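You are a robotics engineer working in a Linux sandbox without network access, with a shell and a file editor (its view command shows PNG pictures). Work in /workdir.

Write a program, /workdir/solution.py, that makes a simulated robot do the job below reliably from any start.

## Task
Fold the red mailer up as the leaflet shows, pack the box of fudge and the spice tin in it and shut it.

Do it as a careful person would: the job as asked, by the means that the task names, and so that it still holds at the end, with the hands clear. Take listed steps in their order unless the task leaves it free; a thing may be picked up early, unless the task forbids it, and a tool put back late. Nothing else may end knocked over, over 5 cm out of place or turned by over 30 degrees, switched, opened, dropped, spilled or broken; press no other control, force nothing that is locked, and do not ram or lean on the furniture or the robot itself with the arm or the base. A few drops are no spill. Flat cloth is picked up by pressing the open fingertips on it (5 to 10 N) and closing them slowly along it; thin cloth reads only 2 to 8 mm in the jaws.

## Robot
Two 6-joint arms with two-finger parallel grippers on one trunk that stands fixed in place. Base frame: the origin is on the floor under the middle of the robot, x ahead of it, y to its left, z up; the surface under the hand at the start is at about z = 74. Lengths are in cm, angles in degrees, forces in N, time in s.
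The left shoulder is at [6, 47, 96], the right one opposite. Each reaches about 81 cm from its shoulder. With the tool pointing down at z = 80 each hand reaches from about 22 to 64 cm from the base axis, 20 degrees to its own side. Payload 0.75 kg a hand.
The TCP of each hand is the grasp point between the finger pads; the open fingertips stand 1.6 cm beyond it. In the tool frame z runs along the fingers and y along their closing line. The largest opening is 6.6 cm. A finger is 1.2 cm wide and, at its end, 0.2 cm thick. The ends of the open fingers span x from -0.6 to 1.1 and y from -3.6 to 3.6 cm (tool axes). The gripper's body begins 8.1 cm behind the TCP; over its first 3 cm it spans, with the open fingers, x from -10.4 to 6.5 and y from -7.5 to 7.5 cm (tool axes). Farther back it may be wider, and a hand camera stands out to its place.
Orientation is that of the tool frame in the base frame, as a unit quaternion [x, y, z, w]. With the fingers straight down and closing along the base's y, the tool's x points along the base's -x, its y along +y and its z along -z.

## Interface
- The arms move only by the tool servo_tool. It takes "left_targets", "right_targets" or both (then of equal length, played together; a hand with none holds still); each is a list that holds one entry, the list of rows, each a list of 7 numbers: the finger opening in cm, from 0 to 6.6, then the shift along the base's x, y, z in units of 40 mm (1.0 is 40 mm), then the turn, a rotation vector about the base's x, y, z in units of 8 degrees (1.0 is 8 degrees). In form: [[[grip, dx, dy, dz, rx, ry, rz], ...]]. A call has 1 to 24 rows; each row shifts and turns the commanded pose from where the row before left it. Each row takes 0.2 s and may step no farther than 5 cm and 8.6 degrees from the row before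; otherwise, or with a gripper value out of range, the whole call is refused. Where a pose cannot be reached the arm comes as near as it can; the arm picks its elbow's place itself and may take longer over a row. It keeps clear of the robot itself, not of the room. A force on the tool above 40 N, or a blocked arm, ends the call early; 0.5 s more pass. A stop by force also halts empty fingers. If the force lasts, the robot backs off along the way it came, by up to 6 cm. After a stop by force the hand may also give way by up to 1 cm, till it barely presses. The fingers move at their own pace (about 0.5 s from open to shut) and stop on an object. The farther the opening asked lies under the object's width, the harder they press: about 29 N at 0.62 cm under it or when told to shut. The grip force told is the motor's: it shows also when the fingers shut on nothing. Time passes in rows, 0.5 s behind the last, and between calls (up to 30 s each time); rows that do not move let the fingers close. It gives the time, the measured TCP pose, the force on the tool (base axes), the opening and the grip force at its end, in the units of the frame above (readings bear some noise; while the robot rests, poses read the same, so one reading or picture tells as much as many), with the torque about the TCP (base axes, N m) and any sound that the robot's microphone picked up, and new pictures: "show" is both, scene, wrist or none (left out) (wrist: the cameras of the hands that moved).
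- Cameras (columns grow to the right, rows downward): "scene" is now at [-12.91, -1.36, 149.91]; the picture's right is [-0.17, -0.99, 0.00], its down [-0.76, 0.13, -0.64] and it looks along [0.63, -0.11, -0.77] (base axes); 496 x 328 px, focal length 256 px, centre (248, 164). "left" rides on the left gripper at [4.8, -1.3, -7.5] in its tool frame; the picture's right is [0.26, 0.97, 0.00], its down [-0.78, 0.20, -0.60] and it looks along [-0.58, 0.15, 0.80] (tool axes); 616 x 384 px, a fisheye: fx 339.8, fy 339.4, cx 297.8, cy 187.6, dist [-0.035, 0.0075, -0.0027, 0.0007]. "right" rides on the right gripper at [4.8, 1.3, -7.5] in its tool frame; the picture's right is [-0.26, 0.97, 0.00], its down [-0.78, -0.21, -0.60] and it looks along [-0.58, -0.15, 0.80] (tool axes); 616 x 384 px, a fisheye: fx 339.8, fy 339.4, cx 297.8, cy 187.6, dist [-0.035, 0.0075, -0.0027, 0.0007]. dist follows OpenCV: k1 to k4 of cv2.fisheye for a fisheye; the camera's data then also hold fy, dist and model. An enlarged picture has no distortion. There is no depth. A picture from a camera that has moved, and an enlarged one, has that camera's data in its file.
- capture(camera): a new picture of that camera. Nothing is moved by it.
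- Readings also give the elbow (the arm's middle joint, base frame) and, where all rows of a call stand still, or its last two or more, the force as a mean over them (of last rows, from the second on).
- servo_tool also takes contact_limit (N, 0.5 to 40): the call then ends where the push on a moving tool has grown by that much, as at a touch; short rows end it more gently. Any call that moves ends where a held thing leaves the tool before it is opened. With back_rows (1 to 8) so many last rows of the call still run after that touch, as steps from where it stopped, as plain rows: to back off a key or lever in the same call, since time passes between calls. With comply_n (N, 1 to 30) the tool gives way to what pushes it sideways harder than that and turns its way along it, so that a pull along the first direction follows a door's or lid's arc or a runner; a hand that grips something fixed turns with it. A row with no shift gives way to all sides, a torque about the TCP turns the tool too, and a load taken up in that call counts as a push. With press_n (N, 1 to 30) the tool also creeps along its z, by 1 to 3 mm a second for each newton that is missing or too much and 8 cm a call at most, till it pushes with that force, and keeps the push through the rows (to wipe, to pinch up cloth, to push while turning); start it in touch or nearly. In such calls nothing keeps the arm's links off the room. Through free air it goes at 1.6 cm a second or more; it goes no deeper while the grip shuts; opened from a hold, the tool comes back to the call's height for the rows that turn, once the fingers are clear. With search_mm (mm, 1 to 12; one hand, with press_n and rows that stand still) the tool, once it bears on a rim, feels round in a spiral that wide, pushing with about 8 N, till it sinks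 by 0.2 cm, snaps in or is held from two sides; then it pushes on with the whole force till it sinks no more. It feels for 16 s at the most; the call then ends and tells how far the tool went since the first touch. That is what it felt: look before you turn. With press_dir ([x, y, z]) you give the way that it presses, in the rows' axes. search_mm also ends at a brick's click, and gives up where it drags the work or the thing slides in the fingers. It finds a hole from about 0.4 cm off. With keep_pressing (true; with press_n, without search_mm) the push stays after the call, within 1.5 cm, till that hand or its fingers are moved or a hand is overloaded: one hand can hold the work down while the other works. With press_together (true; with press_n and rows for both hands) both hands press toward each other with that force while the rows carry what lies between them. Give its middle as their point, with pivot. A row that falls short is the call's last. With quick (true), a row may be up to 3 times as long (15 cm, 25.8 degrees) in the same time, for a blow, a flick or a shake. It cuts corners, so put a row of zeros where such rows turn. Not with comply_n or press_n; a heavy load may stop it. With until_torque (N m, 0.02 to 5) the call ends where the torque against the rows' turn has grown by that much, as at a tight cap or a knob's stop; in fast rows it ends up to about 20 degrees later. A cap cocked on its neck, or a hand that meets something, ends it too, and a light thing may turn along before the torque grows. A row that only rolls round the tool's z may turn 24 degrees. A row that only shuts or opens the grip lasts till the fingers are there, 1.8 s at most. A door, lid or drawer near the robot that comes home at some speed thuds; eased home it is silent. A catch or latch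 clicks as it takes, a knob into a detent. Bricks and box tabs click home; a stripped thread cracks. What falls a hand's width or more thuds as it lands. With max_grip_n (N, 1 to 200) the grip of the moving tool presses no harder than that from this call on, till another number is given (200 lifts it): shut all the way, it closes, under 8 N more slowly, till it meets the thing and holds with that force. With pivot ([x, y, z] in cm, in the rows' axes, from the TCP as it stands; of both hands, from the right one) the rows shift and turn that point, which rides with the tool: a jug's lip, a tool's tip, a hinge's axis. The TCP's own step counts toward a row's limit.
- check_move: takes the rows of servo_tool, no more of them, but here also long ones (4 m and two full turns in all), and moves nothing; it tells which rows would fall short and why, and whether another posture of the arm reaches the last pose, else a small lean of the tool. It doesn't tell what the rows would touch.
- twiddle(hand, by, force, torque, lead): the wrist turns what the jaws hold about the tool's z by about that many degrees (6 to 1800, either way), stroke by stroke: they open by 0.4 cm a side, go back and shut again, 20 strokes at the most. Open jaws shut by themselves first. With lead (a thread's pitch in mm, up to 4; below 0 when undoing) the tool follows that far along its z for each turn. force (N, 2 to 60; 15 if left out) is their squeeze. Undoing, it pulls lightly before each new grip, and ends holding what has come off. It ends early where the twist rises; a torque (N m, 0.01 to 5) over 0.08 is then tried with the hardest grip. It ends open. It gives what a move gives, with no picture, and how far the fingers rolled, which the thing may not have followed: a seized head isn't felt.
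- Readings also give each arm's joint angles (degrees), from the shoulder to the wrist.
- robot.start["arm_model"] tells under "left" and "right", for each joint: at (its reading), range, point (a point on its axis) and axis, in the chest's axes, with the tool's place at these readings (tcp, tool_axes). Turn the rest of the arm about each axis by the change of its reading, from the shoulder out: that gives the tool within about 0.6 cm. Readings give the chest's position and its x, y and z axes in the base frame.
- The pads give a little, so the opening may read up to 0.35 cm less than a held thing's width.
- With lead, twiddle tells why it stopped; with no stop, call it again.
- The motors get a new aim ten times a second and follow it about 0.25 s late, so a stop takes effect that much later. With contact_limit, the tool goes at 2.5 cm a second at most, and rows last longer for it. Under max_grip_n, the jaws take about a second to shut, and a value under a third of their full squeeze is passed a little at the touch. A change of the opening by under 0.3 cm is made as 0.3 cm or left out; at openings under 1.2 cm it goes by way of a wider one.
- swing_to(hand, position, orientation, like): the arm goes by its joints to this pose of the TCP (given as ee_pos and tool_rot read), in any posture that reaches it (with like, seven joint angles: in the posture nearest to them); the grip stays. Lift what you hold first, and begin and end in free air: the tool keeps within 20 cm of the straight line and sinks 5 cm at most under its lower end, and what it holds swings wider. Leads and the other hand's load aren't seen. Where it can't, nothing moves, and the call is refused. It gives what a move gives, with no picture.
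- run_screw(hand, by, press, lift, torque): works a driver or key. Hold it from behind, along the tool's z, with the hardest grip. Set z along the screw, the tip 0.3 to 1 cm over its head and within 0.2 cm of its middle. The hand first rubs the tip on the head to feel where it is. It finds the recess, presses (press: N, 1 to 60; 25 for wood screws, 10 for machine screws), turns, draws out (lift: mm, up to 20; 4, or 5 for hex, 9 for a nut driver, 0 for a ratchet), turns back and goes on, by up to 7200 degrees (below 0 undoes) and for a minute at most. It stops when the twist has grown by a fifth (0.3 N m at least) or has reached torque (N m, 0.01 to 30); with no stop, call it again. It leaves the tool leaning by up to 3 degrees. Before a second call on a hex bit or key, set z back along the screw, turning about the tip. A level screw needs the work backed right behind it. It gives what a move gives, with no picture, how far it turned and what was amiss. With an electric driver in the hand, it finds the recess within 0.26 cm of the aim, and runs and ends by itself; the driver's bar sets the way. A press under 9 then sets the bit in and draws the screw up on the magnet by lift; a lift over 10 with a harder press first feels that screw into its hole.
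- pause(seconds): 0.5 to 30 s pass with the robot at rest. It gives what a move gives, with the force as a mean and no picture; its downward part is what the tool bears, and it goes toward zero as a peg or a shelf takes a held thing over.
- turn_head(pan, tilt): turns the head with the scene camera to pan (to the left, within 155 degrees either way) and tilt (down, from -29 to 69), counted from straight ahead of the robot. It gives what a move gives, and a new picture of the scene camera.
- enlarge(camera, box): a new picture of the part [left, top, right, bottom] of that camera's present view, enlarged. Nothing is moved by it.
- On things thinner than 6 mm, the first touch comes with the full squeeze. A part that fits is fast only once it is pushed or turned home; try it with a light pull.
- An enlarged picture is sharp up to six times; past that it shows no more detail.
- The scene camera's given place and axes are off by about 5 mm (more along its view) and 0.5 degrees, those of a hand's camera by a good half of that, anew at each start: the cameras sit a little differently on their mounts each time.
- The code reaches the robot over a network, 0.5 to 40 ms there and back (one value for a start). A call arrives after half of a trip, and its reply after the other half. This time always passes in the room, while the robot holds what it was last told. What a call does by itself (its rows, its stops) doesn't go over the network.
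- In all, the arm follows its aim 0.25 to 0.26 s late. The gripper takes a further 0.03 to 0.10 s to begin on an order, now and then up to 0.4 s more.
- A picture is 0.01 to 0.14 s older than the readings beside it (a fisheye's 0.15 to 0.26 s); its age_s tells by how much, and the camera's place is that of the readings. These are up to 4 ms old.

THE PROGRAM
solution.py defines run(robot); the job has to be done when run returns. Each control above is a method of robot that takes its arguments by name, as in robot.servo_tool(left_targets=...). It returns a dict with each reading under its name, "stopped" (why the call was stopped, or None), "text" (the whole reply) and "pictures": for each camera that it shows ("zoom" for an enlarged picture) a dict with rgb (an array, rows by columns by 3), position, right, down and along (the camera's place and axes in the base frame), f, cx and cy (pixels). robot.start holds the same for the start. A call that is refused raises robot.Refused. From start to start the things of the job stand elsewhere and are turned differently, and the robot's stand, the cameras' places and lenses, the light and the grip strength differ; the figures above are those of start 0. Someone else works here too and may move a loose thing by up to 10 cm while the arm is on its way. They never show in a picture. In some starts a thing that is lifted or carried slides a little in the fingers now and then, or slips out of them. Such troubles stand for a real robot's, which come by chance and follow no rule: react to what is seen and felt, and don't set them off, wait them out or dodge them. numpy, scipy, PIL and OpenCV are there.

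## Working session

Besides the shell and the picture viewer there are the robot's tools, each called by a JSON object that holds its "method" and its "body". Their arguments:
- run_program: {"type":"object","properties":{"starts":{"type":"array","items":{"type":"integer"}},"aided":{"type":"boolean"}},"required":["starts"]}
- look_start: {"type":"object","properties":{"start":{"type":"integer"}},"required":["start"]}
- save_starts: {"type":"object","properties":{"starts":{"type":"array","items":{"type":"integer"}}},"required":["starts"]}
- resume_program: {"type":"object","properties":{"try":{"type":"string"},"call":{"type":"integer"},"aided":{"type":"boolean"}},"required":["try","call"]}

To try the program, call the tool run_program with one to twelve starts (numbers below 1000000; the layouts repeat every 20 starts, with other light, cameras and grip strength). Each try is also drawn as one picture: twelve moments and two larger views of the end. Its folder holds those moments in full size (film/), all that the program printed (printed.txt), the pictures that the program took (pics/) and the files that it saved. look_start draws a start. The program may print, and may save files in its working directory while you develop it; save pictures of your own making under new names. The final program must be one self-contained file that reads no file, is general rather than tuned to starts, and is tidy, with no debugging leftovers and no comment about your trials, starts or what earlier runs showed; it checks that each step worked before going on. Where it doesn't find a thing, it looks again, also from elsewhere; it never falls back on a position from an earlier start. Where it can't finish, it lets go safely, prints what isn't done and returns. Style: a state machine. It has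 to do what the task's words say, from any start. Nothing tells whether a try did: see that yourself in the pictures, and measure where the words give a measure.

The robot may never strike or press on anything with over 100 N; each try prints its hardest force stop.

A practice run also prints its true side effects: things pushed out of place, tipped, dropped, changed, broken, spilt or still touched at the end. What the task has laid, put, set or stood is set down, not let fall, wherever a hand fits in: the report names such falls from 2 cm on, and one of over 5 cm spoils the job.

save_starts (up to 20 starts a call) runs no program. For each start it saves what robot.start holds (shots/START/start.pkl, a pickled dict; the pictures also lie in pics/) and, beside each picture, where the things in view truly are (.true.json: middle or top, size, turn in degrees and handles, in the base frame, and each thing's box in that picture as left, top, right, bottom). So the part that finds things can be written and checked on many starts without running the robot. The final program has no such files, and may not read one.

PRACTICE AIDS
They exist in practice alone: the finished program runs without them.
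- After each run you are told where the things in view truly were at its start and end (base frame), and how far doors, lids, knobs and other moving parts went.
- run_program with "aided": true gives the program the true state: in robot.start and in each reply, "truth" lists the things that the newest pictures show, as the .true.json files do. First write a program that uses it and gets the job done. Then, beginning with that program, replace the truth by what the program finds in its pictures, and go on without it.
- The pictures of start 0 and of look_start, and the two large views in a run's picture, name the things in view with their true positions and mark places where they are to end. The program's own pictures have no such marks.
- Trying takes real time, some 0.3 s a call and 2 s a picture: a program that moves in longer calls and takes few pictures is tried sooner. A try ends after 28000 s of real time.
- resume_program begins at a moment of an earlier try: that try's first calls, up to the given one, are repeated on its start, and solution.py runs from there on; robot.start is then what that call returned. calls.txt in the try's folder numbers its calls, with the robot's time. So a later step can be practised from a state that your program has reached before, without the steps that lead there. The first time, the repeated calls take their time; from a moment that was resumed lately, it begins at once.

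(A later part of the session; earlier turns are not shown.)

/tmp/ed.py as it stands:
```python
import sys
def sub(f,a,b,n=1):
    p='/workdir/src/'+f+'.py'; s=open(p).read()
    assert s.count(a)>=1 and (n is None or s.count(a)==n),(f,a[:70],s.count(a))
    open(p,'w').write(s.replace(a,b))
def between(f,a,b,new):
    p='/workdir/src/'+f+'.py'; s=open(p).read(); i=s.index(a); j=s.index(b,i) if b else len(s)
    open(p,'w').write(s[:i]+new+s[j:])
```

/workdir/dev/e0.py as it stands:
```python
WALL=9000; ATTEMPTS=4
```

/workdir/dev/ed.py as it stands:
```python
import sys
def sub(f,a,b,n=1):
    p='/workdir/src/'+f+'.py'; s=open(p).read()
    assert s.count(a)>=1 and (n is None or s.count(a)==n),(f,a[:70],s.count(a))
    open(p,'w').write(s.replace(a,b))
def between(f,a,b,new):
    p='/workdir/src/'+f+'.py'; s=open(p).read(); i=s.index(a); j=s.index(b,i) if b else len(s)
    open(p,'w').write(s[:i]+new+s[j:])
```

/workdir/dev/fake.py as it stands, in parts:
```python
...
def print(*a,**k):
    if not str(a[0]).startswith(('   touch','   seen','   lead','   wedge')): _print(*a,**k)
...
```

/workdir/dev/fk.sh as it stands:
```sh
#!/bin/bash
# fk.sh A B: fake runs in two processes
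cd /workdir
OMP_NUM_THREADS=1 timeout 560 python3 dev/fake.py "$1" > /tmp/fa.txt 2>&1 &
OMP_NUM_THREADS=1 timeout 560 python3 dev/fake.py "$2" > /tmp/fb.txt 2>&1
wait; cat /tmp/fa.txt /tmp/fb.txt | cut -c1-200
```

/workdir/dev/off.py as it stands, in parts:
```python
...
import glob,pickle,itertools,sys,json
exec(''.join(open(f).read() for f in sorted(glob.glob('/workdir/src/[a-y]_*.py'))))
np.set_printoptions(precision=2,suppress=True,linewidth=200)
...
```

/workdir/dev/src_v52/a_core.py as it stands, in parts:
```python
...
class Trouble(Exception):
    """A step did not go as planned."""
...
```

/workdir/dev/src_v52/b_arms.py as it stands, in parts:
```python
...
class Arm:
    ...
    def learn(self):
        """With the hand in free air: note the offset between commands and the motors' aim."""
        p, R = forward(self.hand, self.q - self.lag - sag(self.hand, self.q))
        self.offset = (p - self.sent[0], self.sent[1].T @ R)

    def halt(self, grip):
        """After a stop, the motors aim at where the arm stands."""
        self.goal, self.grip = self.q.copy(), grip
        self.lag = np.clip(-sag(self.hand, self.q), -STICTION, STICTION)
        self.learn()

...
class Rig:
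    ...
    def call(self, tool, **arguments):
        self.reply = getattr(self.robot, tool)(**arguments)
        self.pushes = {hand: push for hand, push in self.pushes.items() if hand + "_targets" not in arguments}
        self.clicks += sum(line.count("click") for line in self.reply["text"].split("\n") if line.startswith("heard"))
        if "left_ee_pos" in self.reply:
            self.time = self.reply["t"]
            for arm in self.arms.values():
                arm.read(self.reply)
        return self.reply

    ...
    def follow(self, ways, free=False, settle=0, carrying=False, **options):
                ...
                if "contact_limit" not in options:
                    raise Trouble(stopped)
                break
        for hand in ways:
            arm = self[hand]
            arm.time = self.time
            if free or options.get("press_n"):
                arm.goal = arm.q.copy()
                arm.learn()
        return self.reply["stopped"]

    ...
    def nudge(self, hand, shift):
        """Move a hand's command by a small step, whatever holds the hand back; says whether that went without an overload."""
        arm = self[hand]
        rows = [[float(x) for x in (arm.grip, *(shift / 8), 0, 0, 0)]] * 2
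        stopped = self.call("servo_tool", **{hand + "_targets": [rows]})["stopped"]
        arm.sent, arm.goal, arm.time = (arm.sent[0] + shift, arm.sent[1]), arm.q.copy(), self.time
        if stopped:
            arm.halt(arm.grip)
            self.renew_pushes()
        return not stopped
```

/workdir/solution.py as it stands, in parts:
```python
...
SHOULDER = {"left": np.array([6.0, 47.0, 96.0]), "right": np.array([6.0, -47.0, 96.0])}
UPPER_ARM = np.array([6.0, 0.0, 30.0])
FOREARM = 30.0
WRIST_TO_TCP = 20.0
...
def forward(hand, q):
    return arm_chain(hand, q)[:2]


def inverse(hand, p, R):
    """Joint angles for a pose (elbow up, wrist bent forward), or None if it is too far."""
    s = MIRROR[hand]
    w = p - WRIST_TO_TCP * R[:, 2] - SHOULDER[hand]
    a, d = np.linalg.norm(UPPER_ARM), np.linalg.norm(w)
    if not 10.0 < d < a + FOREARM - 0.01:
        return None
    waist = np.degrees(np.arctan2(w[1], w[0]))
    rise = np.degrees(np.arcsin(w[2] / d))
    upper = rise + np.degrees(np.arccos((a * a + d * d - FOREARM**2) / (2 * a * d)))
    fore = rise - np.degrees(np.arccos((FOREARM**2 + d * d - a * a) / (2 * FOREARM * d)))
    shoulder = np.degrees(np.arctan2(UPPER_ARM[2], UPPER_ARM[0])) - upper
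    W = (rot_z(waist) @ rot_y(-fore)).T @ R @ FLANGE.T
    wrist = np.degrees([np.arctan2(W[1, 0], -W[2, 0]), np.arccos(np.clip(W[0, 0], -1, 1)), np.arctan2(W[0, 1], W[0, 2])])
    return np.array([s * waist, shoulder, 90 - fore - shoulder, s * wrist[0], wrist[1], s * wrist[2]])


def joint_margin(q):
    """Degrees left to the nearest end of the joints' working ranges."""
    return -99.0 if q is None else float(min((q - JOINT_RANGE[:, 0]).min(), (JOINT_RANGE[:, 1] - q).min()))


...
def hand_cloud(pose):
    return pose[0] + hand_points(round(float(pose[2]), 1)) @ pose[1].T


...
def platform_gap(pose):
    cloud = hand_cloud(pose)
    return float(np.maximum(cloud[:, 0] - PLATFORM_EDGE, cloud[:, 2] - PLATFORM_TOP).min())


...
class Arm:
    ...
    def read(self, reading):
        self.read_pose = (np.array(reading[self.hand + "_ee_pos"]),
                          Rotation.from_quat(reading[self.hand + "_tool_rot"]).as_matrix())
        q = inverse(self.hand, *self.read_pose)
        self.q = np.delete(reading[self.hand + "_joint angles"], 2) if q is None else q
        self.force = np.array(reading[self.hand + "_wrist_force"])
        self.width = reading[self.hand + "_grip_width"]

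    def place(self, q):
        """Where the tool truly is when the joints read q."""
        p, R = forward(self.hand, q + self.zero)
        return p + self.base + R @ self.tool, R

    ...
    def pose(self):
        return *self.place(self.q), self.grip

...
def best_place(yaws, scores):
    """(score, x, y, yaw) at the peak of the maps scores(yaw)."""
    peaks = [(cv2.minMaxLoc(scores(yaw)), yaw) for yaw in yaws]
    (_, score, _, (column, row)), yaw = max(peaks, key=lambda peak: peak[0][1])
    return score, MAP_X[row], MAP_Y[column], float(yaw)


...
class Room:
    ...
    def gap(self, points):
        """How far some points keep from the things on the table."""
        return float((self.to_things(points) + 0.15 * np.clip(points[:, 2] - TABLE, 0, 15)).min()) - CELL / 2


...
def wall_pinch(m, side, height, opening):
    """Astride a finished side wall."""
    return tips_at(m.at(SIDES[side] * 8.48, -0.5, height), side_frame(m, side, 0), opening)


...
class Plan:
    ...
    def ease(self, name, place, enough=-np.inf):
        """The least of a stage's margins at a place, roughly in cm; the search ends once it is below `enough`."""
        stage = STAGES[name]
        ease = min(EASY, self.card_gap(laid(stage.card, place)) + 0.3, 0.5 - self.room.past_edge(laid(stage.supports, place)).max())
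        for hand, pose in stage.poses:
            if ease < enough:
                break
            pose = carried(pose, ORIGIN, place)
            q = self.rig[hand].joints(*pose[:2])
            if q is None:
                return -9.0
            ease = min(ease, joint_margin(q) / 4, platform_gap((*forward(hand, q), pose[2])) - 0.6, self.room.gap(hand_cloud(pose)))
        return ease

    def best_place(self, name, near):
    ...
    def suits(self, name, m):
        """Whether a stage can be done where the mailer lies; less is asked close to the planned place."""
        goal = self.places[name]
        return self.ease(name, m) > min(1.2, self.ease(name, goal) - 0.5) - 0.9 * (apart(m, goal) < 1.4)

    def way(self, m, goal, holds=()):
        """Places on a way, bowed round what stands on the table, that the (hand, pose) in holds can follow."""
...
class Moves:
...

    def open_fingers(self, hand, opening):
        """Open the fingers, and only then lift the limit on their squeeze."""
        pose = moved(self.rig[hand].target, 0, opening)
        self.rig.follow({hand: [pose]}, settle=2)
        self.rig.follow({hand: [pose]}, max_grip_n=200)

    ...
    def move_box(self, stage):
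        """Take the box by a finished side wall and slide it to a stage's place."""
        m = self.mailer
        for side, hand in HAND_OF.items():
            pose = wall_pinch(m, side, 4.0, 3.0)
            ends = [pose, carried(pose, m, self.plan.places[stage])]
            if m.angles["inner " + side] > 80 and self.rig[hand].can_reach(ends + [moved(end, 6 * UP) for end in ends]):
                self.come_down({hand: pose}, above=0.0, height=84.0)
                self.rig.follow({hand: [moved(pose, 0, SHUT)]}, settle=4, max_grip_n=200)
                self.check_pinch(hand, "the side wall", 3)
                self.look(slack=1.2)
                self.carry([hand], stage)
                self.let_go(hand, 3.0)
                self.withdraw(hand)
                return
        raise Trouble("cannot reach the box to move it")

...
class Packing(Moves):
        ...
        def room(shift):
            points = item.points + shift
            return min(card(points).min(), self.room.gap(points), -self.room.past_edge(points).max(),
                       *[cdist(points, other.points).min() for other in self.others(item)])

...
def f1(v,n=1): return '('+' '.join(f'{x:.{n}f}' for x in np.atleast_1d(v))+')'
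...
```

```bash
cd /workdir; cat > /tmp/ed1.py <<'E'
exec(open('/workdir/dev/ed.py').read())
sub('a_core','''def inverse(hand, p, R):
''','''def spare_reach(hand, p, R):
    """By how much the arm could stretch beyond a pose."""
    return np.linalg.norm(UPPER_ARM) + FOREARM - np.linalg.norm(p - WRIST_TO_TCP * R[:, 2] - SHOULDER[hand])


def inverse(hand, p, R):
''')
sub('g_plan','''            ease = min(ease, joint_margin(q) / 4, platform_gap((*forward(hand, q), pose[2])) - 0.6, self.room.gap(hand_cloud(pose)))
''','''            read = forward(hand, q)
            ease = min(ease, joint_margin(q) / 4, spare_reach(hand, *read), platform_gap((*read, pose[2])) - 0.6, self.room.gap(hand_cloud(pose)))
''')
sub('g_plan','''        goal = self.places[name]
        return self.ease(name, m) >''','''        if self.ease(name, self.places[name]) < 0:
            self.places[name] = self.best_place(name, self.places[name])
        goal = self.places[name]
        return self.ease(name, m) >''')
sub('g_plan','''        """Whether a stage can be done where the mailer lies; less is asked close to the planned place."""
''','''        """Whether a stage can be done where the mailer lies; less is asked close to the planned place.

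        That place is chosen anew once what was learnt about the arms has made it too tight.
        """
''')
sub('h_moves','pose = wall_pinch(m, side, 4.0, 3.0)','pose = wall_pinch(m, side, 4.0, 4.6)')
E
python3 /tmp/ed1.py
cat > dev/final.py <<'E'
"""Build the final solution.py from src without the practice notes."""
import glob,re,ast,sys
text=''.join(open(f).read() for f in sorted(glob.glob('/workdir/src/[a-y]_*.py')))
lines=[l for l in text.split('\n') if not l.rstrip().endswith('# dev') and not re.match(r'\s*self\.note\(.*\)\s*$',l)]
text=re.sub(r'\n{4,}','\n\n\n','\n'.join(lines))
tree=ast.parse(text)
for bad in ('note(','f1(','truth','open(','SCORES','# dev'):
    for k,l in enumerate(text.split('\n')):
        if bad in l and not (bad=='open(' and 'open_fingers' in l): print('LEFT',bad,k+1,l.strip()[:120])
names=[n.id for n in ast.walk(tree) if isinstance(n,ast.Name) and isinstance(n.ctx,ast.Load)]+[n.attr for n in ast.walk(tree) if isinstance(n,ast.Attribute) and isinstance(n.ctx,ast.Load)]
for n in ast.walk(tree):
    if isinstance(n,(ast.FunctionDef,ast.ClassDef)) and n.name not in names and not n.name.startswith('__') and n.name!='run': print('unused def',n.name)
    if isinstance(n,(ast.Import,ast.ImportFrom)):
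        for a in n.names:
            if (a.asname or a.name) not in names: print('unused import',a.name)
    if isinstance(n,ast.FunctionDef):
        loads={x.id for x in ast.walk(n) if isinstance(x,ast.Name) and isinstance(x.ctx,ast.Load)}
        for x in {x.id for x in ast.walk(n) if isinstance(x,ast.Name) and isinstance(x.ctx,ast.Store)}|{a.arg for a in n.args.args}:
            if x not in loads and x not in ('_','self'): print('unused local',n.name,x)
for n in tree.body:
    if isinstance(n,ast.Assign):
        for x in ast.walk(n):
            if isinstance(x,ast.Name) and isinstance(x.ctx,ast.Store) and x.id not in names: print('unused global',x.id)
open(sys.argv[1] if len(sys.argv)>1 else '/workdir/solution.py','w').write(text); print('final built',text.count('\n'),'lines')
E
python3 dev/final.py /tmp/final.py; grep -n "print(" /tmp/final.py; head -30 /tmp/final.py; cat dev/watchdog.py
```

```text
unused global _
final built 2663 lines
1022:def footprint(outlines):
1047:        view, below = top_view(camera), footprint(blank.corners())
1048:        own = (grown(below, 1.0) | grown(footprint([item.corners for item in items]), 2.5)) > 0
1518:        return footprint(outlines)
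2200:        card = Distances(footprint(self.mailer.corners()))
2243:        card = Distances(footprint(self.mailer.corners()))
2580:                self.shift(item, Distances(grown(footprint([corners for m in places for corners in m.corners()]), 6.0)))
2645:            print(f"Trouble while letting go: {trouble}.")
2653:                print(f"Trouble at '{state.__doc__}': {trouble}.")
2657:                    print(f"Not done: {state.__doc__}, and all that follows.")
2659:        print("The mailer is folded, packed and shut.")
import re
from collections import namedtuple
from contextlib import contextmanager
from functools import lru_cache

import cv2
import numpy as np
from scipy.spatial.distance import cdist
from scipy.spatial.transform import Rotation

# --------------------------------------------------------------------------
# Geometry (cm and degrees throughout)
# --------------------------------------------------------------------------
TABLE = 74.0
UP = np.array([0.0, 0.0, 1.0])
HANDS = ("left", "right")


class Trouble(Exception):
    """A step did not go as planned."""


def unit(v):
    v = np.asarray(v, float)
    return v / np.linalg.norm(v)


def sind(a):
    return np.sin(np.radians(a))


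# ---- development watchdog
import signal, faulthandler, sys, traceback
_run=run
def run(robot):
    real=sys.stdout; sys.stdout=open('log.txt','w',buffering=1)
    limit=globals().get('WALL',900)
    def boom(*a): raise TimeoutError('wall limit')
    try:
        signal.signal(signal.SIGALRM,boom); signal.alarm(limit)
    except ValueError: print('no alarm')
    try: faulthandler.dump_traceback_later(limit+90,exit=True,file=open('hang.txt','w'))
    except Exception as e: print('no faulthandler',e)
    try: _run(robot)
    except BaseException: traceback.print_exc(file=sys.stdout)
    finally:
        signal.alarm(0); faulthandler.cancel_dump_traceback_later()
        if 'finish' in globals(): finish()
    sys.stdout.close(); sys.stdout=real
```

```bash
cd /workdir; dev/fk.sh "range(0,10)" "range(10,20)" >/dev/null; grep -c "folded, packed" /tmp/fa.txt /tmp/fb.txt; grep -h -e Trouble -e Traceback -e "Not done" /tmp/fa.txt /tmp/fb.txt | cut -c1-200; head -30 /tmp/fa.txt | cut -c1-260
```

```text
/tmp/fa.txt:10
/tmp/fb.txt:10
== layout 0 (36.5 13.0 -60.0)
   shift box of fudge right 13.0 (46.4 -17.6 75.0) to (48.0 -21.0 75.0) (61.8) for right
   on table t 20 gap 9 plat 9 room -0.9 joint 9  (36.5 13.0 -61.0)
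   carry rows 64 high 0 max 4.4 edge 0 01333333344444444444333333321000
   carry rows 90 high 23 max 8.0 edge 0 013333333444444444444333333577777777765321000
   carry rows 54 high 20 max 8.0 edge 0 013333333336777777765321000
The mailer is folded, packed and shut.
   t 825 calls 365 pics 60 slides 1 cpu 17
== layout 1 (23.5 22.0 -88.0)
   shift spice tin left 13.0 (46.8 4.1 75.0) to (46.0 43.0 75.0) (54.3) for left
   on table t 21 gap 9 plat 9 room -1.8 joint 8  (23.5 22.0 -88.0)
   carry rows 29 high 0 max 3.7 edge 0 013333333210000
   shift box of fudge right 13.0 (49.4 -10.2 75.0) to (40.0 -1.0 75.0) (83.5) for left
   carry rows 22 high 0 max 3.5 edge 0 01333321000
   shift box of fudge left 13.0 (40.0 -1.0 75.0) to (36.0 45.0 75.0) (56.2) for left
   carry rows 50 high 0 max 4.1 edge 0 0133333333444333333321000
   carry rows 48 high 20 max 8.0 edge 0 013333336777777765321000
   carry rows 51 high 23 max 8.0 edge 0 01333333677777777654320000
The mailer is folded, packed and shut.
   t 909 calls 414 pics 62 slides 2 cpu 20
== layout 2 (42.0 14.0 -65.0)
   shift box of fudge right 13.0 (36.7 -13.6 75.0) to (32.0 -5.0 75.0) (88.2) for left
   carry rows 38 high 0 max 3.5 edge 0 0133333323333321000
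   shift box of fudge left 13.0 (32.0 -5.0 75.0) to (44.0 39.0 75.0) (-41.9) for left
   carry rows 32 high 0 max 3.7 edge 0 0133333333321000
   carry rows 67 high 20 max 8.0 edge 0 0133333333333333357777777654320000
   shift spice tin right 38.0 (66.1 -13.9 75.0) to (56.0 -17.0 75.0) (61.0) for right
   carry rows 23 high 0 max 3.4 edge 0 013333210000
   transferred t 623 gap 9 plat 9 room 9 joint 17 {'r:spice tin': -0.1} (36.0 6.0 -85.0)
   carry rows 51 high 20 max 8.0 edge 6 01333333357777777654320000
```

```bash
cd /workdir; grep -l Traceback runs/04[4-9]_*/log.txt runs/05*/log.txt; grep -n Refused src/*.py dev/fake.py | head; cat src/j_pack.py
```

```text
runs/045_start20/log.txt


# --------------------------------------------------------------------------
# Picking the goods up and setting them down
# --------------------------------------------------------------------------
Grasp = namedtuple("Grasp", "hand item pitch")
Load = namedtuple("Load", "hand held home")
PACKING_ROLL = -100.0
RAISED = {hand: moved(pose, [2.0, 20.0 * MIRROR[hand], 8.0]) for hand, pose in ASIDE.items()}
LOOKING_IN = {hand: (np.array([47.0, -25.0 * s, 96.0]), hand_frame([0, 0, 0], [1, 0, 0], [0, -s, 0]), OPEN) for hand, s in MIRROR.items()}


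def holding(held, goal, unpitch=0.0):
    """The hand's pose that brings a held item to a goal."""
    R = goal.R @ rot_y(unpitch) @ held.R.T
    return goal.p - R @ held.p, R, SHUT


def from_shoulder(hand, point):
    return np.linalg.norm((point - SHOULDER[hand])[..., :2], axis=-1)


def fingers_on(hand, point, turn):
    """Fingertips on a point, leaning toward the shoulder as far as the distance asks for."""
    back = toward_shoulder(hand, point)
    lean, camera = np.interp(from_shoulder(hand, point), [58, 63, 67.5, 70, 72.5], [0, 17, 32, 41, 50]), rot_z(turn) @ back
    return tips_at(point, hand_frame(lean * back, np.cross(UP, camera), camera), 1.0)


class Packing(Moves):
    """Moves on the fudge and the tin."""

    def __init__(self, rig):
        super().__init__(rig)
        self.items, self.packed, self.load = {}, set(), None

    def others(self, item):
        return [other for goods, other in self.items.items() if goods is not item.goods]

    def sight(self, goods, near, radius):
        """Look for one of the goods round a point with the scene camera."""
        camera = self.eyes.zoom(np.array([*near[:2], TABLE]), radius + 6)
        item = find_item(camera, goods, disc(near, radius))
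        return item and (fit_item(camera, item, [0.8, 0.8, 0, 0, 0, 8]) or item)

    def search(self, wanted):
        """Search the table for some goods with the scene camera, the hands aside, and then with the hands' cameras."""
        for poses, cameras in ((ASIDE, ["scene"]), (RAISED, ["scene", *HANDS]), (LOOKING_IN, HANDS)):
            self.travel(poses)
            for name in cameras:
                camera = self.eyes.zoom(np.array([38.0, 0.0, TABLE]), 42) if name == "scene" else self.eyes.hand(name)
                for goods in wanted:
                    item = find_item(camera, goods, self.room.top)
                    item = item and (self.sight(goods, item.p, 5.0) or (item if name in HANDS else None))
                    print("   search", name, goods.name, item and (f1(item.p), f1(item.yaw)))  # dev
                    if item:
                        self.items[goods] = item
                wanted = [goods for goods in wanted if goods not in self.items]
                if not wanted:
                    return
        raise Trouble("did not find the " + " or the ".join(goods.name for goods in wanted))

    def find_goods(self):
        """Search for the goods whose place is unknown or is seen to be bare."""
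        view = self.eyes.scene()
        self.items = {goods: item for goods, item in self.items.items()
                      if is_green(sample(view["image"], project(view, (item.points + item.p) / 2))).mean() < 0.6}
        missing = [goods for goods in PACKED if goods not in self.items and goods not in self.packed]
        if missing:
            self.withdraw(*HANDS)
            self.search(missing)

    def sight_from(self, hand, item, radius):
        """Look for an item with a hand's camera, which also tells the hand's height; the item's turn changes as little as it can."""
        camera = self.eyes.hand(hand)
        seen = fit_item(camera, find_item(camera, item.goods, disc(item.p, radius)) or item, [0.8, 0.8, 0.6, 0, 0, 8])
        if seen is None or np.linalg.norm((seen.p - item.p)[:2]) > 2.0:
            raise Trouble(f"the {item.goods.name} is not where it was")
        self.rig[hand].base[2] += np.clip(item.p[2] - seen.p[2], -0.5, 0.5)
        print("   height corrected by", f1(item.p[2] - seen.p[2], 2))  # dev
        return Item.lying(item.goods, *seen.p[:2], item.yaw + (wrap(seen.yaw - item.yaw, 180) if item.goods is FUDGE else 0))

    def finger_room(self, hand, item, pitch, mailer=None):
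        """How far a hand that takes an item keeps from everything else; below 0 where it cannot reach."""
        pose = grasp_at(item, pitch)
        if not self.rig[hand].can_reach([pose, moved(pose, 4 * UP), moved(pose, 9 * UP)], 4):
            return -1.0
        return min([(mailer or self.mailer).clearance([pose, moved(pose, 5 * UP)]) - 1.0, self.room.gap(hand_cloud(pose)) - 0.5]
                   + [distance_to_hand(other.points, pose) for other in self.others(item)])

    def plan_grasp(self, item, hands=HANDS, pitches=(PITCH, 20.0, 27.0, 33.0, 38.0), mailer=None):
        """The best way to take an item, which is turned to suit it, or None."""
        options = []
        for hand in hands:
            for turn in range(0, 360, 180 if item.goods is FUDGE else 15):
                turned = item.changed(np.array([0, 0, 0, 0, 0, turn]))
                for pitch in pitches:
                    room = self.finger_room(hand, turned, pitch, mailer)
                    if room > 0.3:
                        q = self.rig[hand].joints(*grasp_at(turned, pitch)[:2])
                        merit = min(room, 2.0) + min(joint_margin(q), 30) / 20 - pitch / 7 - abs(q[5] - PACKING_ROLL) / 110
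                        options.append((merit, Grasp(hand, turned, pitch)))
                        break
        return max(options, key=lambda option: option[0])[1] if options else None

    def lies_safely(self, item, keep_out, margin):
        """Whether an item would lie well on the table, clear of the other one and of some map cells."""
        points = item.points
        return (self.room.past_edge(points).max() < -2.0 and self.room.gap(points) > 2.5 and keep_out(points).min() > margin
                and all(cdist(points, other.points).min() > 3.5 for other in self.others(item)))

    def find_spot(self, grasp, taker, pitches, keep_out, margin):
        """The nearest place to set a grasped item down from which the hand `taker` can take it again, or None."""
        hand, item, pitch = grasp
        start = self.rig[hand].joints(*grasp_at(item, pitch)[:2])

        def twist(placed):
            q = self.rig[hand].joints(*grasp_at(placed, pitch)[:2])
            return np.inf if q is None else np.abs(q - start).max()

        spots = np.stack(np.meshgrid(MAP_X[::4], MAP_Y[::4], [TABLE]), -1).reshape(-1, 3)
        spots = spots[(self.room.past_edge(spots) < -4.5) & (from_shoulder(hand, spots) < 60) & (from_shoulder(taker, spots) < 59)]
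        for spot in sorted(spots, key=lambda spot: np.linalg.norm(spot - item.p)):
            away = np.degrees(np.arctan2(*(spot - SHOULDER[hand])[1::-1]))
            for placed in sorted((Item.lying(item.goods, *spot[:2], away + turn) for turn in range(-60, 61, 30)), key=twist):
                if self.lies_safely(placed, keep_out, margin) and self.finger_room(hand, placed, pitch) > 1.5 and self.plan_grasp(placed, [taker], pitches):
                    return placed
        return None

    def holds(self, hand, goods):
        return abs(self.rig[hand].width - goods.width + 0.1) < 0.5

    def pick(self, grasp):
        """Take an item off the table; its place is forgotten until it is set down."""
        hand, item, pitch = grasp
        rig, arm = self.rig, self.rig[hand]
        del self.items[item.goods]
        self.withdraw(OTHER[hand])
        self.come_down({hand: grasp_at(item, pitch)}, above=5.5)
        for radius in (6.0, 1.5, 1.5):
            item = self.sight_from(hand, item, radius)
            off = grasp_at(item, pitch)[0] - arm.pose[0]
            print("   seen", f1(item.p, 2), f1(item.yaw), "off", f1(off, 2))  # dev
            if radius < 2 and abs(off @ item.R[:, 1]) < 0.25:
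                break
            rig.line(hand, moved(grasp_at(item, pitch), 2.6 * UP), free=True, settle=1)
        rig.line(hand, moved(grasp_at(item, pitch), 0.5 * UP), step=0.5, free=True)
        self.push_down(hand, 3)
        self.note("on table")
        if arm.tips[2] > TABLE + 1.3:
            raise Trouble(f"a finger came down on the {item.goods.name}")
        for force in (6, 9):
            if arm.tips[2] > TABLE + 0.45:
                self.push_down(hand, force)
                self.note("pushed on")
        rig.line(hand, moved(arm.pose, 0.25 * UP), free=True)
        rig.follow({hand: [moved(arm.target, 0, SHUT)]}, settle=8, max_grip_n=item.goods.squeeze)
        self.note("gripped")
        if not self.holds(hand, item.goods):
            raise Trouble(f"the fingers missed the {item.goods.name}")
        p, R, _ = arm.pose
        self.load = Load(hand, Item(item.goods, [(item.p - p) @ R[:, 0], 0.0, PAD[2]], R.T @ item.R), item)
        rig.line(hand, moved(arm.target, 1.5 * UP), moved(arm.target, 3.2 * UP), free=True, carrying=True)

    def check_load(self):
        if not self.holds(self.load.hand, self.load.held.goods):
            raise Trouble(f"the {self.load.held.goods.name} slipped out of the fingers")

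    def see_load(self):
        """Find how the carried item sits in the fingers, with the hand's camera."""
        hand, held, _ = self.load
        self.check_load()
        seen = fit_item(in_axes(self.eyes.hand(hand), *self.rig[hand].pose[:2]), held, [0.7, 0.1, 0.3, 1.0, 7.0, 1.5])
        print("   in hand", f1(held.p, 2), "->", seen and (f1(seen.p, 2), f1(to_rotvec(held.R.T @ seen.R))))  # dev
        self.load = self.load._replace(held=seen or held)

    def bear(self, pose):
        """Carry the load to a pose of the hand."""
        hand, held, _ = self.load
        self.rig.follow({hand: self.route(hand, pose, held=held)}, free=True, carrying=True)
        self.check_load()

    def set_down(self, *way):
        """Lower the load along some poses and then till it rests, and let go."""
        hand, arm = self.load.hand, self.rig[self.load.hand]
        if way:
            self.rig.line(hand, *way, step=0.6, carrying=True)
        self.push_down(hand, 3, rows=6 if way else 24)
        self.note("set down")
        self.load = None
        self.open_fingers(hand, min(OPEN, arm.width + 0.6))

    def lay_down(self, spot):
        """Carry the load low over the table and leave it at a spot."""
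        hand, pose = self.load.hand, holding(self.load.held, spot)
        self.bear(moved(pose, 3.4 * UP))
        self.set_down(moved(pose, 0.6 * UP))
        self.items[spot.goods] = spot
        self.let_go(hand, OPEN)
        self.note("transferred")

    def put_back(self):
        """Leave what is still carried where it was taken from, or failing that right below the hand."""
        hand, held, home = self.load
        try:
            self.check_load()
            if self.mailer.clearance([self.rig[hand].pose]) < 3.0:
                self.rise(hand, height=82.0, carrying=True)
            self.lay_down(home)
        except Trouble:
            if self.load and self.holds(hand, held.goods):
                self.set_down()
        self.load = None

    def drawing_way(self, item, step):
        """A hand and its way with the fingertips on an item that is drawn by a step, or None."""
        for inward in (0.0, 0.8, 1.6):
            for hand in sorted(HANDS, key=lambda hand: from_shoulder(hand, item.p)):
                first = item.p + inward * toward_shoulder(hand, item.p) + (item.goods.height / 2 + 0.3) * UP
                for turn in (0, 45, -45, 90, -90):
                    way = [fingers_on(hand, first + f * step, turn) for f in np.linspace(0, 1, 2 + int(np.linalg.norm(step) / 0.5))]
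                    keys = [*way[::4], way[-1], moved(way[0], 7 * UP), moved(way[-1], 7 * UP)]
                    if (self.rig[hand].can_reach(keys, 0.5) and self.mailer.clearance(keys) > 1.0
                            and min(self.room.gap(hand_cloud(pose)) for pose in keys) > 0.5):
                        return hand, way
        return None

    def plan_draw(self, item):
        """A hand and a way that draw an item over free table to where it can be taken, or None."""
        card = Distances(footprint(self.mailer.corners()))

        def room(shift):
            points = item.points + shift
            return min(card(points).min(), self.room.gap(points), -self.room.past_edge(points).max(),
                       *[cdist(points, other.points).min() for other in self.others(item)])

        for length in (5.0, 8.0, 11.0, 14.0):
            for step in sorted((length * rot_z(a)[:, 0] for a in range(0, 360, 20)), key=lambda step: min(from_shoulder(hand, item.p + step) for hand in HANDS)):
                if (all(room(f * step) > min(1.0, room(0.0) - 0.3) for f in (0.25, 0.5, 0.75, 1.0))
                        and self.plan_grasp(Item(item.goods, item.p + 0.8 * step, item.R), pitches=(PITCH, 27.0))):
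                    option = self.drawing_way(item, step)
                    if option:
                        return option
        return None

    def draw(self, item, hand, way):
        """Press the fingertips on an item's top, draw it along and look where it has got to."""
        rig, arm, force = self.rig, self.rig[hand], 0.6 * item.goods.squeeze
        del self.items[item.goods]
        self.withdraw(OTHER[hand])
        self.come_down({hand: way[0]}, above=0.6)
        self.push_down(hand, 3, rows=12)
        self.note("on top")
        if arm.tips[2] > TABLE + item.goods.height / 2:
            rig.follow({hand: [moved(pose, UP * (arm.pose[0] - way[0][0])[2]) for pose in way]}, settle=2, press_n=force, press_dir=[0.0, 0.0, -1.0])
        self.note("drawn")
        self.withdraw(hand)
        self.search([item.goods])

    def move_box_from(self, item):
        """Take the box to the planned place that is farthest from an item."""
        stage = max(("pack left", "pack right"), key=lambda stage: np.linalg.norm(self.plan.places[stage].at(0, 0) - item.p))
        if self.mailer.angles["inner L"] < 80 or apart(self.mailer, self.plan.places[stage]) < 2.0:
            raise Trouble(f"the {item.goods.name} is out of reach")
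        self.withdraw(*HANDS)
        self.move_box(stage)
        self.look(slack=1.5)

    def shift(self, item, keep_out):
        """One step toward having an item clear of some map cells and easy to take.

        It goes straight there or by way of the other hand; what cannot be taken is drawn, or the box is moved out of the way.
        """
        grasps = sorted(filter(None, (self.plan_grasp(item, [hand]) for hand in HANDS)), key=lambda grasp: grasp.pitch)
        card = Distances(footprint(self.mailer.corners()))
        options = [(grasp, grasp.hand, [PITCH], keep_out, 3.0) for grasp in grasps]
        options += [(grasp, OTHER[grasp.hand], [PITCH, 20.0], card, margin) for margin in (1.2, -np.inf) for grasp in grasps]
        for grasp, *wish in options:
            spot = self.find_spot(grasp, *wish)
            if spot:
                print("   shift", item.goods.name, grasp.hand, grasp.pitch, f1(item.p), "to", f1(spot.p), f1(spot.yaw), "for", wish[0])  # dev
                self.pick(grasp)
                self.lay_down(spot)
                return
        option = self.plan_draw(item)
        if option:
            self.draw(item, *option)
        else:
            self.move_box_from(item)

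    def box_for(self, hand):
        """The box as it has to lie for a hand to pack it."""
        goal = self.plan.places["pack " + hand]
        return self.mailer if self.plan.suits("pack " + hand, self.mailer) else Mailer(goal.x, goal.y, goal.yaw, self.mailer.angles)

    def packing_grasp(self, item):
        """A way to take an item for packing, if possible without moving the box; or None."""
        hands = sorted(HANDS, key=lambda hand: apart(self.box_for(hand), self.mailer))
        return next(filter(None, (self.plan_grasp(item, [hand], (PITCH, 20.0), self.box_for(hand)) for hand in hands)), None)

    def pack(self, grasp):
        """Take an item, lift it over the side wall and set it down in the box."""
        hand, goods = grasp.hand, grasp.item.goods
        rig, arm, (U, V, _) = self.rig, self.rig[hand], self.mailer.axes.T
        self.pick(grasp)
        self.see_load()
        unpitch = next((a for a in (0, 5, 10, 15, 20, 25) for pose in [holding(self.load.held, packed(self.mailer, goods), a)]
                        if arm.can_reach([pose, moved(pose, 7 * UP)]) and pose[1][:, 2] @ V < sind(19)), 0)

        def over(back, height, u=PACKED[goods][0]):
            return moved(holding(self.load.held, packed(self.mailer, goods, back), unpitch), height * UP + (u - PACKED[goods][0]) * U)

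        low, high = over(2.0, 3.0, 18 * MIRROR[hand]), over(2.0, 7.3, 16 * MIRROR[hand])
        self.bear(low if arm.can_reach([low]) else high)
        rig.line(hand, high, over(2.0, 7.3), step=2.0, free=True, carrying=True)
        self.look(hand, loose={"lid": 4, "back": 1.5})
        self.see_load()
        self.set_down(over(0.0, 7.3), over(0.0, 0.3))
        rig.line(hand, moved(arm.pose, -2.8 * arm.pose[1][:, 2]), free=True)
        self.note("let go")
        if goods is TIN:
            self.draw_tin(hand, -1.5 * U)
        rig.line(hand, moved(arm.pose, 1.5 * UP), moved(arm.pose, 6.0 * UP - 0.5 * V), free=True)
        self.note("packed")

    def draw_tin(self, hand, step):
        """From just over the packed tin: draw it up to the fudge with shut fingertips, out of the way of the lid's wing."""
        rig, arm = self.rig, self.rig[hand]
        over = tips_at(self.mailer.at(*PACKED[TIN][:2], CARD + TIN.height + 0.7), arm.pose[1])
        rig.line(hand, over, settle=3, free=True)
        self.push_down(hand, 3)
        self.note("on tin")
        rig.follow({hand: through([arm.pose, moved(arm.pose, step)], 0.3)}, settle=2, press_n=6, press_dir=[0.0, 0.0, -1.0])
        self.note("tin drawn")

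    def seen_in_box(self, goods):
        """Whether something pale lies on an item's half of the red floor."""
        m, side = self.mailer, np.sign(PACKED[goods][0])
        camera = self.eyes.zoom(m.at(0, 0, 3), 12)
        rgb = sample(camera["image"], project(camera, [[m.at(side * u, v, 2.2) for u in np.arange(0.8, 7, 0.4)] for v in np.arange(-1.5, 4.5, 0.4)]))
        print("   pale", f1(np.mean(rgb[..., 1] > 0.52 * rgb[..., 0]), 2))  # dev
        return np.mean(rgb[..., 1] > 0.52 * rgb[..., 0]) > 0.2
```

```bash
cd /workdir; cat > /tmp/ed1.py <<'E'
exec(open('/workdir/dev/ed.py').read())
sub('b_arms','''        self.reply = getattr(self.robot, tool)(**arguments)
''','''        try:
            self.reply = getattr(self.robot, tool)(**arguments)
        except self.robot.Refused as refusal:
            for arm in self.arms.values():
                arm.learn()
            raise Trouble(f"the robot refused a call ({refusal})") from refusal
''')
E
python3 /tmp/ed1.py; sed -n '/def halt/,/def rest/p' src/b_arms.py; sed -i 's/                arm.learn()\n            raise/X/' src/b_arms.py; python3 - <<'E'
exec(open('/workdir/dev/ed.py').read())
sub('b_arms','''                arm.learn()
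            raise Trouble(f"the robot refused''','''                arm.halt(arm.grip)
            raise Trouble(f"the robot refused''')
E
grep -n "refused" -B6 -A3 src/b_arms.py; grep -n "Rig.call\|def call\|_call" dev/aid*.py | head; dev/build.sh dev/e0.py
```

```text
    def halt(self, grip):
        """After a stop, the motors aim at where the arm stands."""
        self.goal, self.grip = self.q.copy(), grip
        self.lag = np.clip(-sag(self.hand, self.q), -STICTION, STICTION)
        self.learn()

    def rest(self, until):
137-    def call(self, tool, **arguments):
138-        try:
139-            self.reply = getattr(self.robot, tool)(**arguments)
140-        except self.robot.Refused as refusal:
141-            for arm in self.arms.values():
142-                arm.halt(arm.grip)
143:            raise Trouble(f"the robot refused a call ({refusal})") from refusal
144-        self.pushes = {hand: push for hand, push in self.pushes.items() if hand + "_targets" not in arguments}
145-        self.clicks += sum(line.count("click") for line in self.reply["text"].split("\n") if line.startswith("heard"))
146-        if "left_ee_pos" in self.reply:
dev/aid2.py:63:_call=Rig.call
dev/aid2.py:65:    r=_call(self,tool,**a); CALLS[0]+=1
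dev/aid2.py:71:Rig.call=_logged
built
```

{"method": "run_program", "body": {"starts": [140,144,148,150,152,153,156,157,158,159,154,149], "aided": true}}

```text
start 140: the program ran to its end; ended at 1063 s after 637 calls; force stops 0; side effects: none; picture: runs/053_start140/film.png
truly, at the start (base frame, cm): red mailer middle [37.1, 13.8, 74.1], turned -60.0 degrees; box of fudge middle [46.4, -17.6, 74.9], turned 20.0 degrees; red mailer inside top [37.4, 14.0, 74.3], turned -60.0 degrees; spice tin middle [61.3, -19.2, 74.9], turned -130.0 degrees; red mailer left outer wall middle [31.1, 24.3, 74.1], turned to -0.0 degrees (shut 90.0, open 0.0); red mailer left back ear middle [39.0, 27.4, 74.1], turned to 0.0 degrees (shut 90.0, open 0.0); red mailer back wall middle [44.6, 18.1, 74.1], turned to -0.0 degrees (shut 90.0, open 0.0); red mailer left wall top middle [29.3, 27.4, 74.1], turned to 0.0 degrees (shut 90.0, open 0.0); red mailer left front ear middle [24.3, 19.0, 74.1], turned to -0.0 degrees (shut 90.0, open 0.0); red mailer front wall middle [29.6, 9.5, 74.1], turned to 0.0 degrees (shut 90.0, open 0.0); red mailer left inner wall middle [27.5, 30.4, 74.1], turned to 0.0 degrees (shut 90.0, open 0.0); red mailer left lid wing middle [46.9, 31.0, 74.1], turned to 0.0 degrees (shut 90.0, open 0.0); red mailer lid middle [51.9, 22.3, 74.1], turned to -0.0 degrees (shut 90.0, open 0.0); red mailer right back ear middle [49.9, 8.5, 74.1], turned to 0.0 degrees (shut 90.0, open 0.0); red mailer right outer wall middle [43.1, 3.3, 74.1], turned to -0.0 degrees (shut 90.0, open 0.0); red mailer right front ear middle [35.1, 0.1, 74.1], turned to -0.0 degrees (shut 90.0, open 0.0)
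truly, at the end (base frame, cm): red mailer middle [36.0, 9.2, 74.1], turned -99.0 degrees; red mailer inside top [36.4, 9.2, 74.3], turned -99.0 degrees; red mailer left wall top middle [37.4, 17.6, 80.7], turned to 81.2 degrees (shut 90.0, open 0.0); red mailer left front ear middle [34.4, 18.1, 77.3], turned to 89.5 degrees (shut 90.0, open 0.0); red mailer left outer wall middle [37.4, 18.0, 77.4], turned to 89.6 degrees (shut 90.0, open 0.0); red mailer left inner wall middle [37.3, 17.3, 77.6], turned to 98.1 degrees (shut 90.0, open 0.0); red mailer left lid wing middle [37.4, 16.7, 78.0], turned to 91.9 degrees (shut 90.0, open 0.0); red mailer left back ear middle [40.3, 17.1, 77.2], turned to 89.5 degrees (shut 90.0, open 0.0); red mailer right wall top middle [34.6, 0.8, 80.7], turned to 80.3 degrees (shut 90.0, open 0.0); red mailer lid middle [36.0, 9.2, 80.4], turned to 91.5 degrees (shut 90.0, open 0.0); red mailer front wall middle [30.6, 10.1, 77.4], turned to 89.3 degrees (shut 90.0, open 0.0); red mailer tuck flap middle [30.9, 10.1, 77.3], turned to 88.1 degrees (shut 90.0, open 0.0); red mailer right outer wall middle [34.5, 0.5, 77.4], turned to 89.6 degrees (shut 90.0, open 0.0); red mailer right inner wall middle [34.7, 1.2, 77.6], turned to 98.9 degrees (shut 90.0, open 0.0); red mailer right front ear middle [31.6, 1.3, 77.3], turned to 89.5 degrees (shut 90.0, open 0.0); red mailer right back ear middle [37.5, 0.3, 77.2], turned to 89.5 degrees (shut 90.0, open 0.0)
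truly, parts that move: red mailer left outer wall turns from 90 (shut) to 0 (open) degrees: -0 at the start, -0 to 90.4 on the way, 89.6 at the end; red mailer left back ear turns from 90 (shut) to 0 (open) degrees: 0 at the start, 0 to 167.4 on the way, 89.5 at the end; red mailer back wall turns from 90 (shut) to 0 (open) degrees: -0 at the start, -0 to 91.2 on the way, 91 at the end; red mailer left wall top turns from 90 (shut) to 0 (open) degrees: 0 at the start, -1.1 to 93.3 on the way, 81.2 at the end; red mailer left front ear turns from 90 (shut) to 0 (open) degrees: -0 at the start, -23.6 to 172 on the way, 89.5 at the end; red mailer front wall turns from 90 (shut) to 0 (open) degrees: 0 at the start, 0 to 145 on the way, 89.3 at the end; red mailer left inner wall turns from 90 (shut) to 0 (open) degrees: 0 at the start, 0 to 110.1 on the way, 98.1 at the end; red mailer left lid wing turns from 90 (shut) to 0 (open) degrees: 0 at the start, 0 to 172 on the way, 91.9 at the end

start 144: the program ran to its end; ended at 1211 s after 713 calls; force stops 0; side effects: none; picture: runs/053_start144/film.png
truly, at the start (base frame, cm): red mailer middle [24.3, 5.7, 74.1], turned -100.0 degrees; box of fudge middle [46.8, -13.1, 74.9], turned 52.0 degrees; red mailer inside top [24.6, 5.6, 74.3], turned -100.0 degrees; spice tin middle [35.0, -18.5, 74.9], turned -111.0 degrees; red mailer left back ear middle [34.5, 14.9, 74.1], turned to 0.0 degrees (shut 90.0, open 0.0); red mailer back wall middle [32.8, 4.1, 74.1], turned to -0.0 degrees (shut 90.0, open 0.0); red mailer left outer wall middle [26.4, 17.6, 74.1], turned to -0.0 degrees (shut 90.0, open 0.0); red mailer left lid wing middle [42.9, 12.6, 74.1], turned to 0.0 degrees (shut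 90.0, open 0.0); red mailer right lid wing middle [39.4, -7.3, 74.1], turned to 0.0 degrees (shut 90.0, open 0.0); red mailer left wall top middle [27.0, 21.1, 74.1], turned to 0.0 degrees (shut 90.0, open 0.0); red mailer lid middle [41.1, 2.7, 74.1], turned to -0.0 degrees (shut 90.0, open 0.0); red mailer left inner wall middle [27.6, 24.6, 74.1], turned to 0.0 degrees (shut 90.0, open 0.0); red mailer right back ear middle [30.7, -6.5, 74.1], turned to 0.0 degrees (shut 90.0, open 0.0); red mailer left front ear middle [17.8, 17.9, 74.1], turned to -0.0 degrees (shut 90.0, open 0.0); red mailer right inner wall middle [20.9, -13.2, 74.1], turned to 0.0 degrees (shut 90.0, open 0.0); red mailer front wall middle [15.8, 7.2, 74.1], turned to -0.0 degrees (shut 90.0, open 0.0)
truly, at the end (base frame, cm): red mailer middle [35.5, 6.1, 74.1], turned -107.0 degrees; box of fudge middle [36.7, 9.7, 75.2], turned -20.0 degrees; red mailer left wall top middle [38.0, 14.3, 80.7], turned to 82.6 degrees (shut 90.0, open 0.0); red mailer right wall top middle [33.1, -2.0, 80.7], turned to 81.1 degrees (shut 90.0, open 0.0); red mailer left outer wall middle [38.1, 14.6, 77.4], turned to 89.6 degrees (shut 90.0, open 0.0); red mailer left inner wall middle [37.9, 13.9, 77.5], turned to 96.7 degrees (shut 90.0, open 0.0); red mailer left lid wing middle [37.9, 13.4, 78.0], turned to 91.6 degrees (shut 90.0, open 0.0); red mailer right outer wall middle [33.0, -2.3, 77.4], turned to 89.6 degrees (shut 90.0, open 0.0); red mailer right back ear middle [35.9, -2.9, 77.2], turned to 89.5 degrees (shut 90.0, open 0.0); red mailer right inner wall middle [33.2, -1.6, 77.6], turned to 98.1 degrees (shut 90.0, open 0.0); red mailer right lid wing middle [33.6, -0.7, 78.1], turned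 to 103.3 degrees (shut 90.0, open 0.0); red mailer right front ear middle [30.1, -1.1, 77.3], turned to 89.5 degrees (shut 90.0, open 0.0); red mailer lid middle [35.6, 6.1, 80.4], turned to 91.5 degrees (shut 90.0, open 0.0); red mailer front wall middle [30.3, 7.7, 77.4], turned to 89.3 degrees (shut 90.0, open 0.0); red mailer tuck flap middle [30.6, 7.6, 77.3], turned to 88.1 degrees (shut 90.0, open 0.0); red mailer back wall middle [40.6, 4.6, 77.4], turned to 91.0 degrees (shut 90.0, open 0.0)
truly, parts that move: red mailer left back ear turns from 90 (shut) to 0 (open) degrees: 0 at the start, 0 to 166.8 on the way, 89.5 at the end; red mailer back wall turns from 90 (shut) to 0 (open) degrees: -0 at the start, -0.1 to 91.2 on the way, 91 at the end; red mailer left outer wall turns from 90 (shut) to 0 (open) degrees: -0 at the start, -1.2 to 90.4 on the way, 89.6 at the end; red mailer left lid wing turns from 90 (shut) to 0 (open) degrees: 0 at the start, 0 to 172 on the way, 91.6 at the end; red mailer right lid wing turns from 90 (shut) to 0 (open) degrees: 0 at the start, 0 to 172 on the way, 103.3 at the end; red mailer left wall top turns from 90 (shut) to 0 (open) degrees: 0 at the start, -1.4 to 98.3 on the way, 82.6 at the end; red mailer lid turns from 90 (shut) to 0 (open) degrees: -0 at the start, -1.4 to 91.5 on the way, 91.5 at the end; red mailer left inner wall turns from 90 (shut) to 0 (open) degrees: 0 at the start, -1.5 to 108.8 on the way, 96.7 at the end

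start 148: the program ran to its end; ended at 1214 s after 714 calls; force stops 1, the hardest at 40 N; side effects: none; picture: runs/053_start148/film.png
truly, at the start (base frame, cm): red mailer middle [28.2, -2.3, 74.1], turned -119.0 degrees; box of fudge middle [24.6, -32.7, 74.9], turned 44.0 degrees; red mailer inside top [28.5, -2.5, 74.3], turned -119.0 degrees; spice tin middle [42.5, -28.7, 74.9], turned 133.0 degrees; red mailer left outer wall middle [34.0, 8.4, 74.1], turned to -0.0 degrees (shut 90.0, open 0.0); red mailer front wall middle [20.6, 1.9, 74.1], turned to 0.0 degrees (shut 90.0, open 0.0); red mailer left front ear middle [25.9, 11.4, 74.1], turned to -0.0 degrees (shut 90.0, open 0.0); red mailer left wall top middle [35.7, 11.5, 74.1], turned to 0.0 degrees (shut 90.0, open 0.0); red mailer back wall middle [35.8, -6.4, 74.1], turned to -0.0 degrees (shut 90.0, open 0.0); red mailer left back ear middle [40.9, 3.2, 74.1], turned to 0.0 degrees (shut 90.0, open 0.0); leaflet middle [60.0, -36.0, 87.3], turned -135.0 degrees; red mailer left inner wall middle [37.4, 14.6, 74.1], turned to 0.0 degrees (shut 90.0, open 0.0); red mailer right outer wall middle [22.4, -12.9, 74.1], turned to -0.0 degrees (shut 90.0, open 0.0); red mailer right front ear middle [15.5, -7.7, 74.1], turned to -0.0 degrees (shut 90.0, open 0.0); red mailer right back ear middle [30.4, -15.9, 74.1], turned to 0.0 degrees (shut 90.0, open 0.0); red mailer left lid wing middle [48.1, -1.6, 74.1], turned to 0.0 degrees (shut 90.0, open 0.0)
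truly, at the end (base frame, cm): red mailer middle [35.1, 6.6, 74.1], turned -102.0 degrees; box of fudge middle [36.0, 10.3, 75.2], turned 170.0 degrees; red mailer inside top [35.5, 6.5, 74.3], turned -102.0 degrees; red mailer left wall top middle [36.8, 15.0, 80.7], turned to 84.4 degrees (shut 90.0, open 0.0); red mailer left front ear middle [33.8, 15.6, 77.3], turned to 89.5 degrees (shut 90.0, open 0.0); red mailer left outer wall middle [36.9, 15.3, 77.4], turned to 89.6 degrees (shut 90.0, open 0.0); red mailer right wall top middle [33.3, -1.7, 80.7], turned to 80.4 degrees (shut 90.0, open 0.0); red mailer left inner wall middle [36.8, 14.6, 77.5], turned to 94.9 degrees (shut 90.0, open 0.0); red mailer left lid wing middle [36.8, 14.1, 78.0], turned to 91.4 degrees (shut 90.0, open 0.0); red mailer left back ear middle [39.7, 14.3, 77.2], turned to 89.5 degrees (shut 90.0, open 0.0); red mailer right outer wall middle [33.3, -2.0, 77.4], turned to 89.6 degrees (shut 90.0, open 0.0); red mailer right back ear middle [36.2, -2.3, 77.2], turned to 89.5 degrees (shut 90.0, open 0.0); red mailer right inner wall middle [33.4, -1.3, 77.6], turned to 98.9 degrees (shut 90.0, open 0.0); red mailer right front ear middle [30.3, -1.1, 77.3], turned to 89.5 degrees (shut 90.0, open 0.0); red mailer right lid wing middle [33.7, -0.4, 78.1], turned to 103.3 degrees (shut 90.0, open 0.0); red mailer lid middle [35.1, 6.6, 80.4], turned to 91.5 degrees (shut 90.0, open 0.0)
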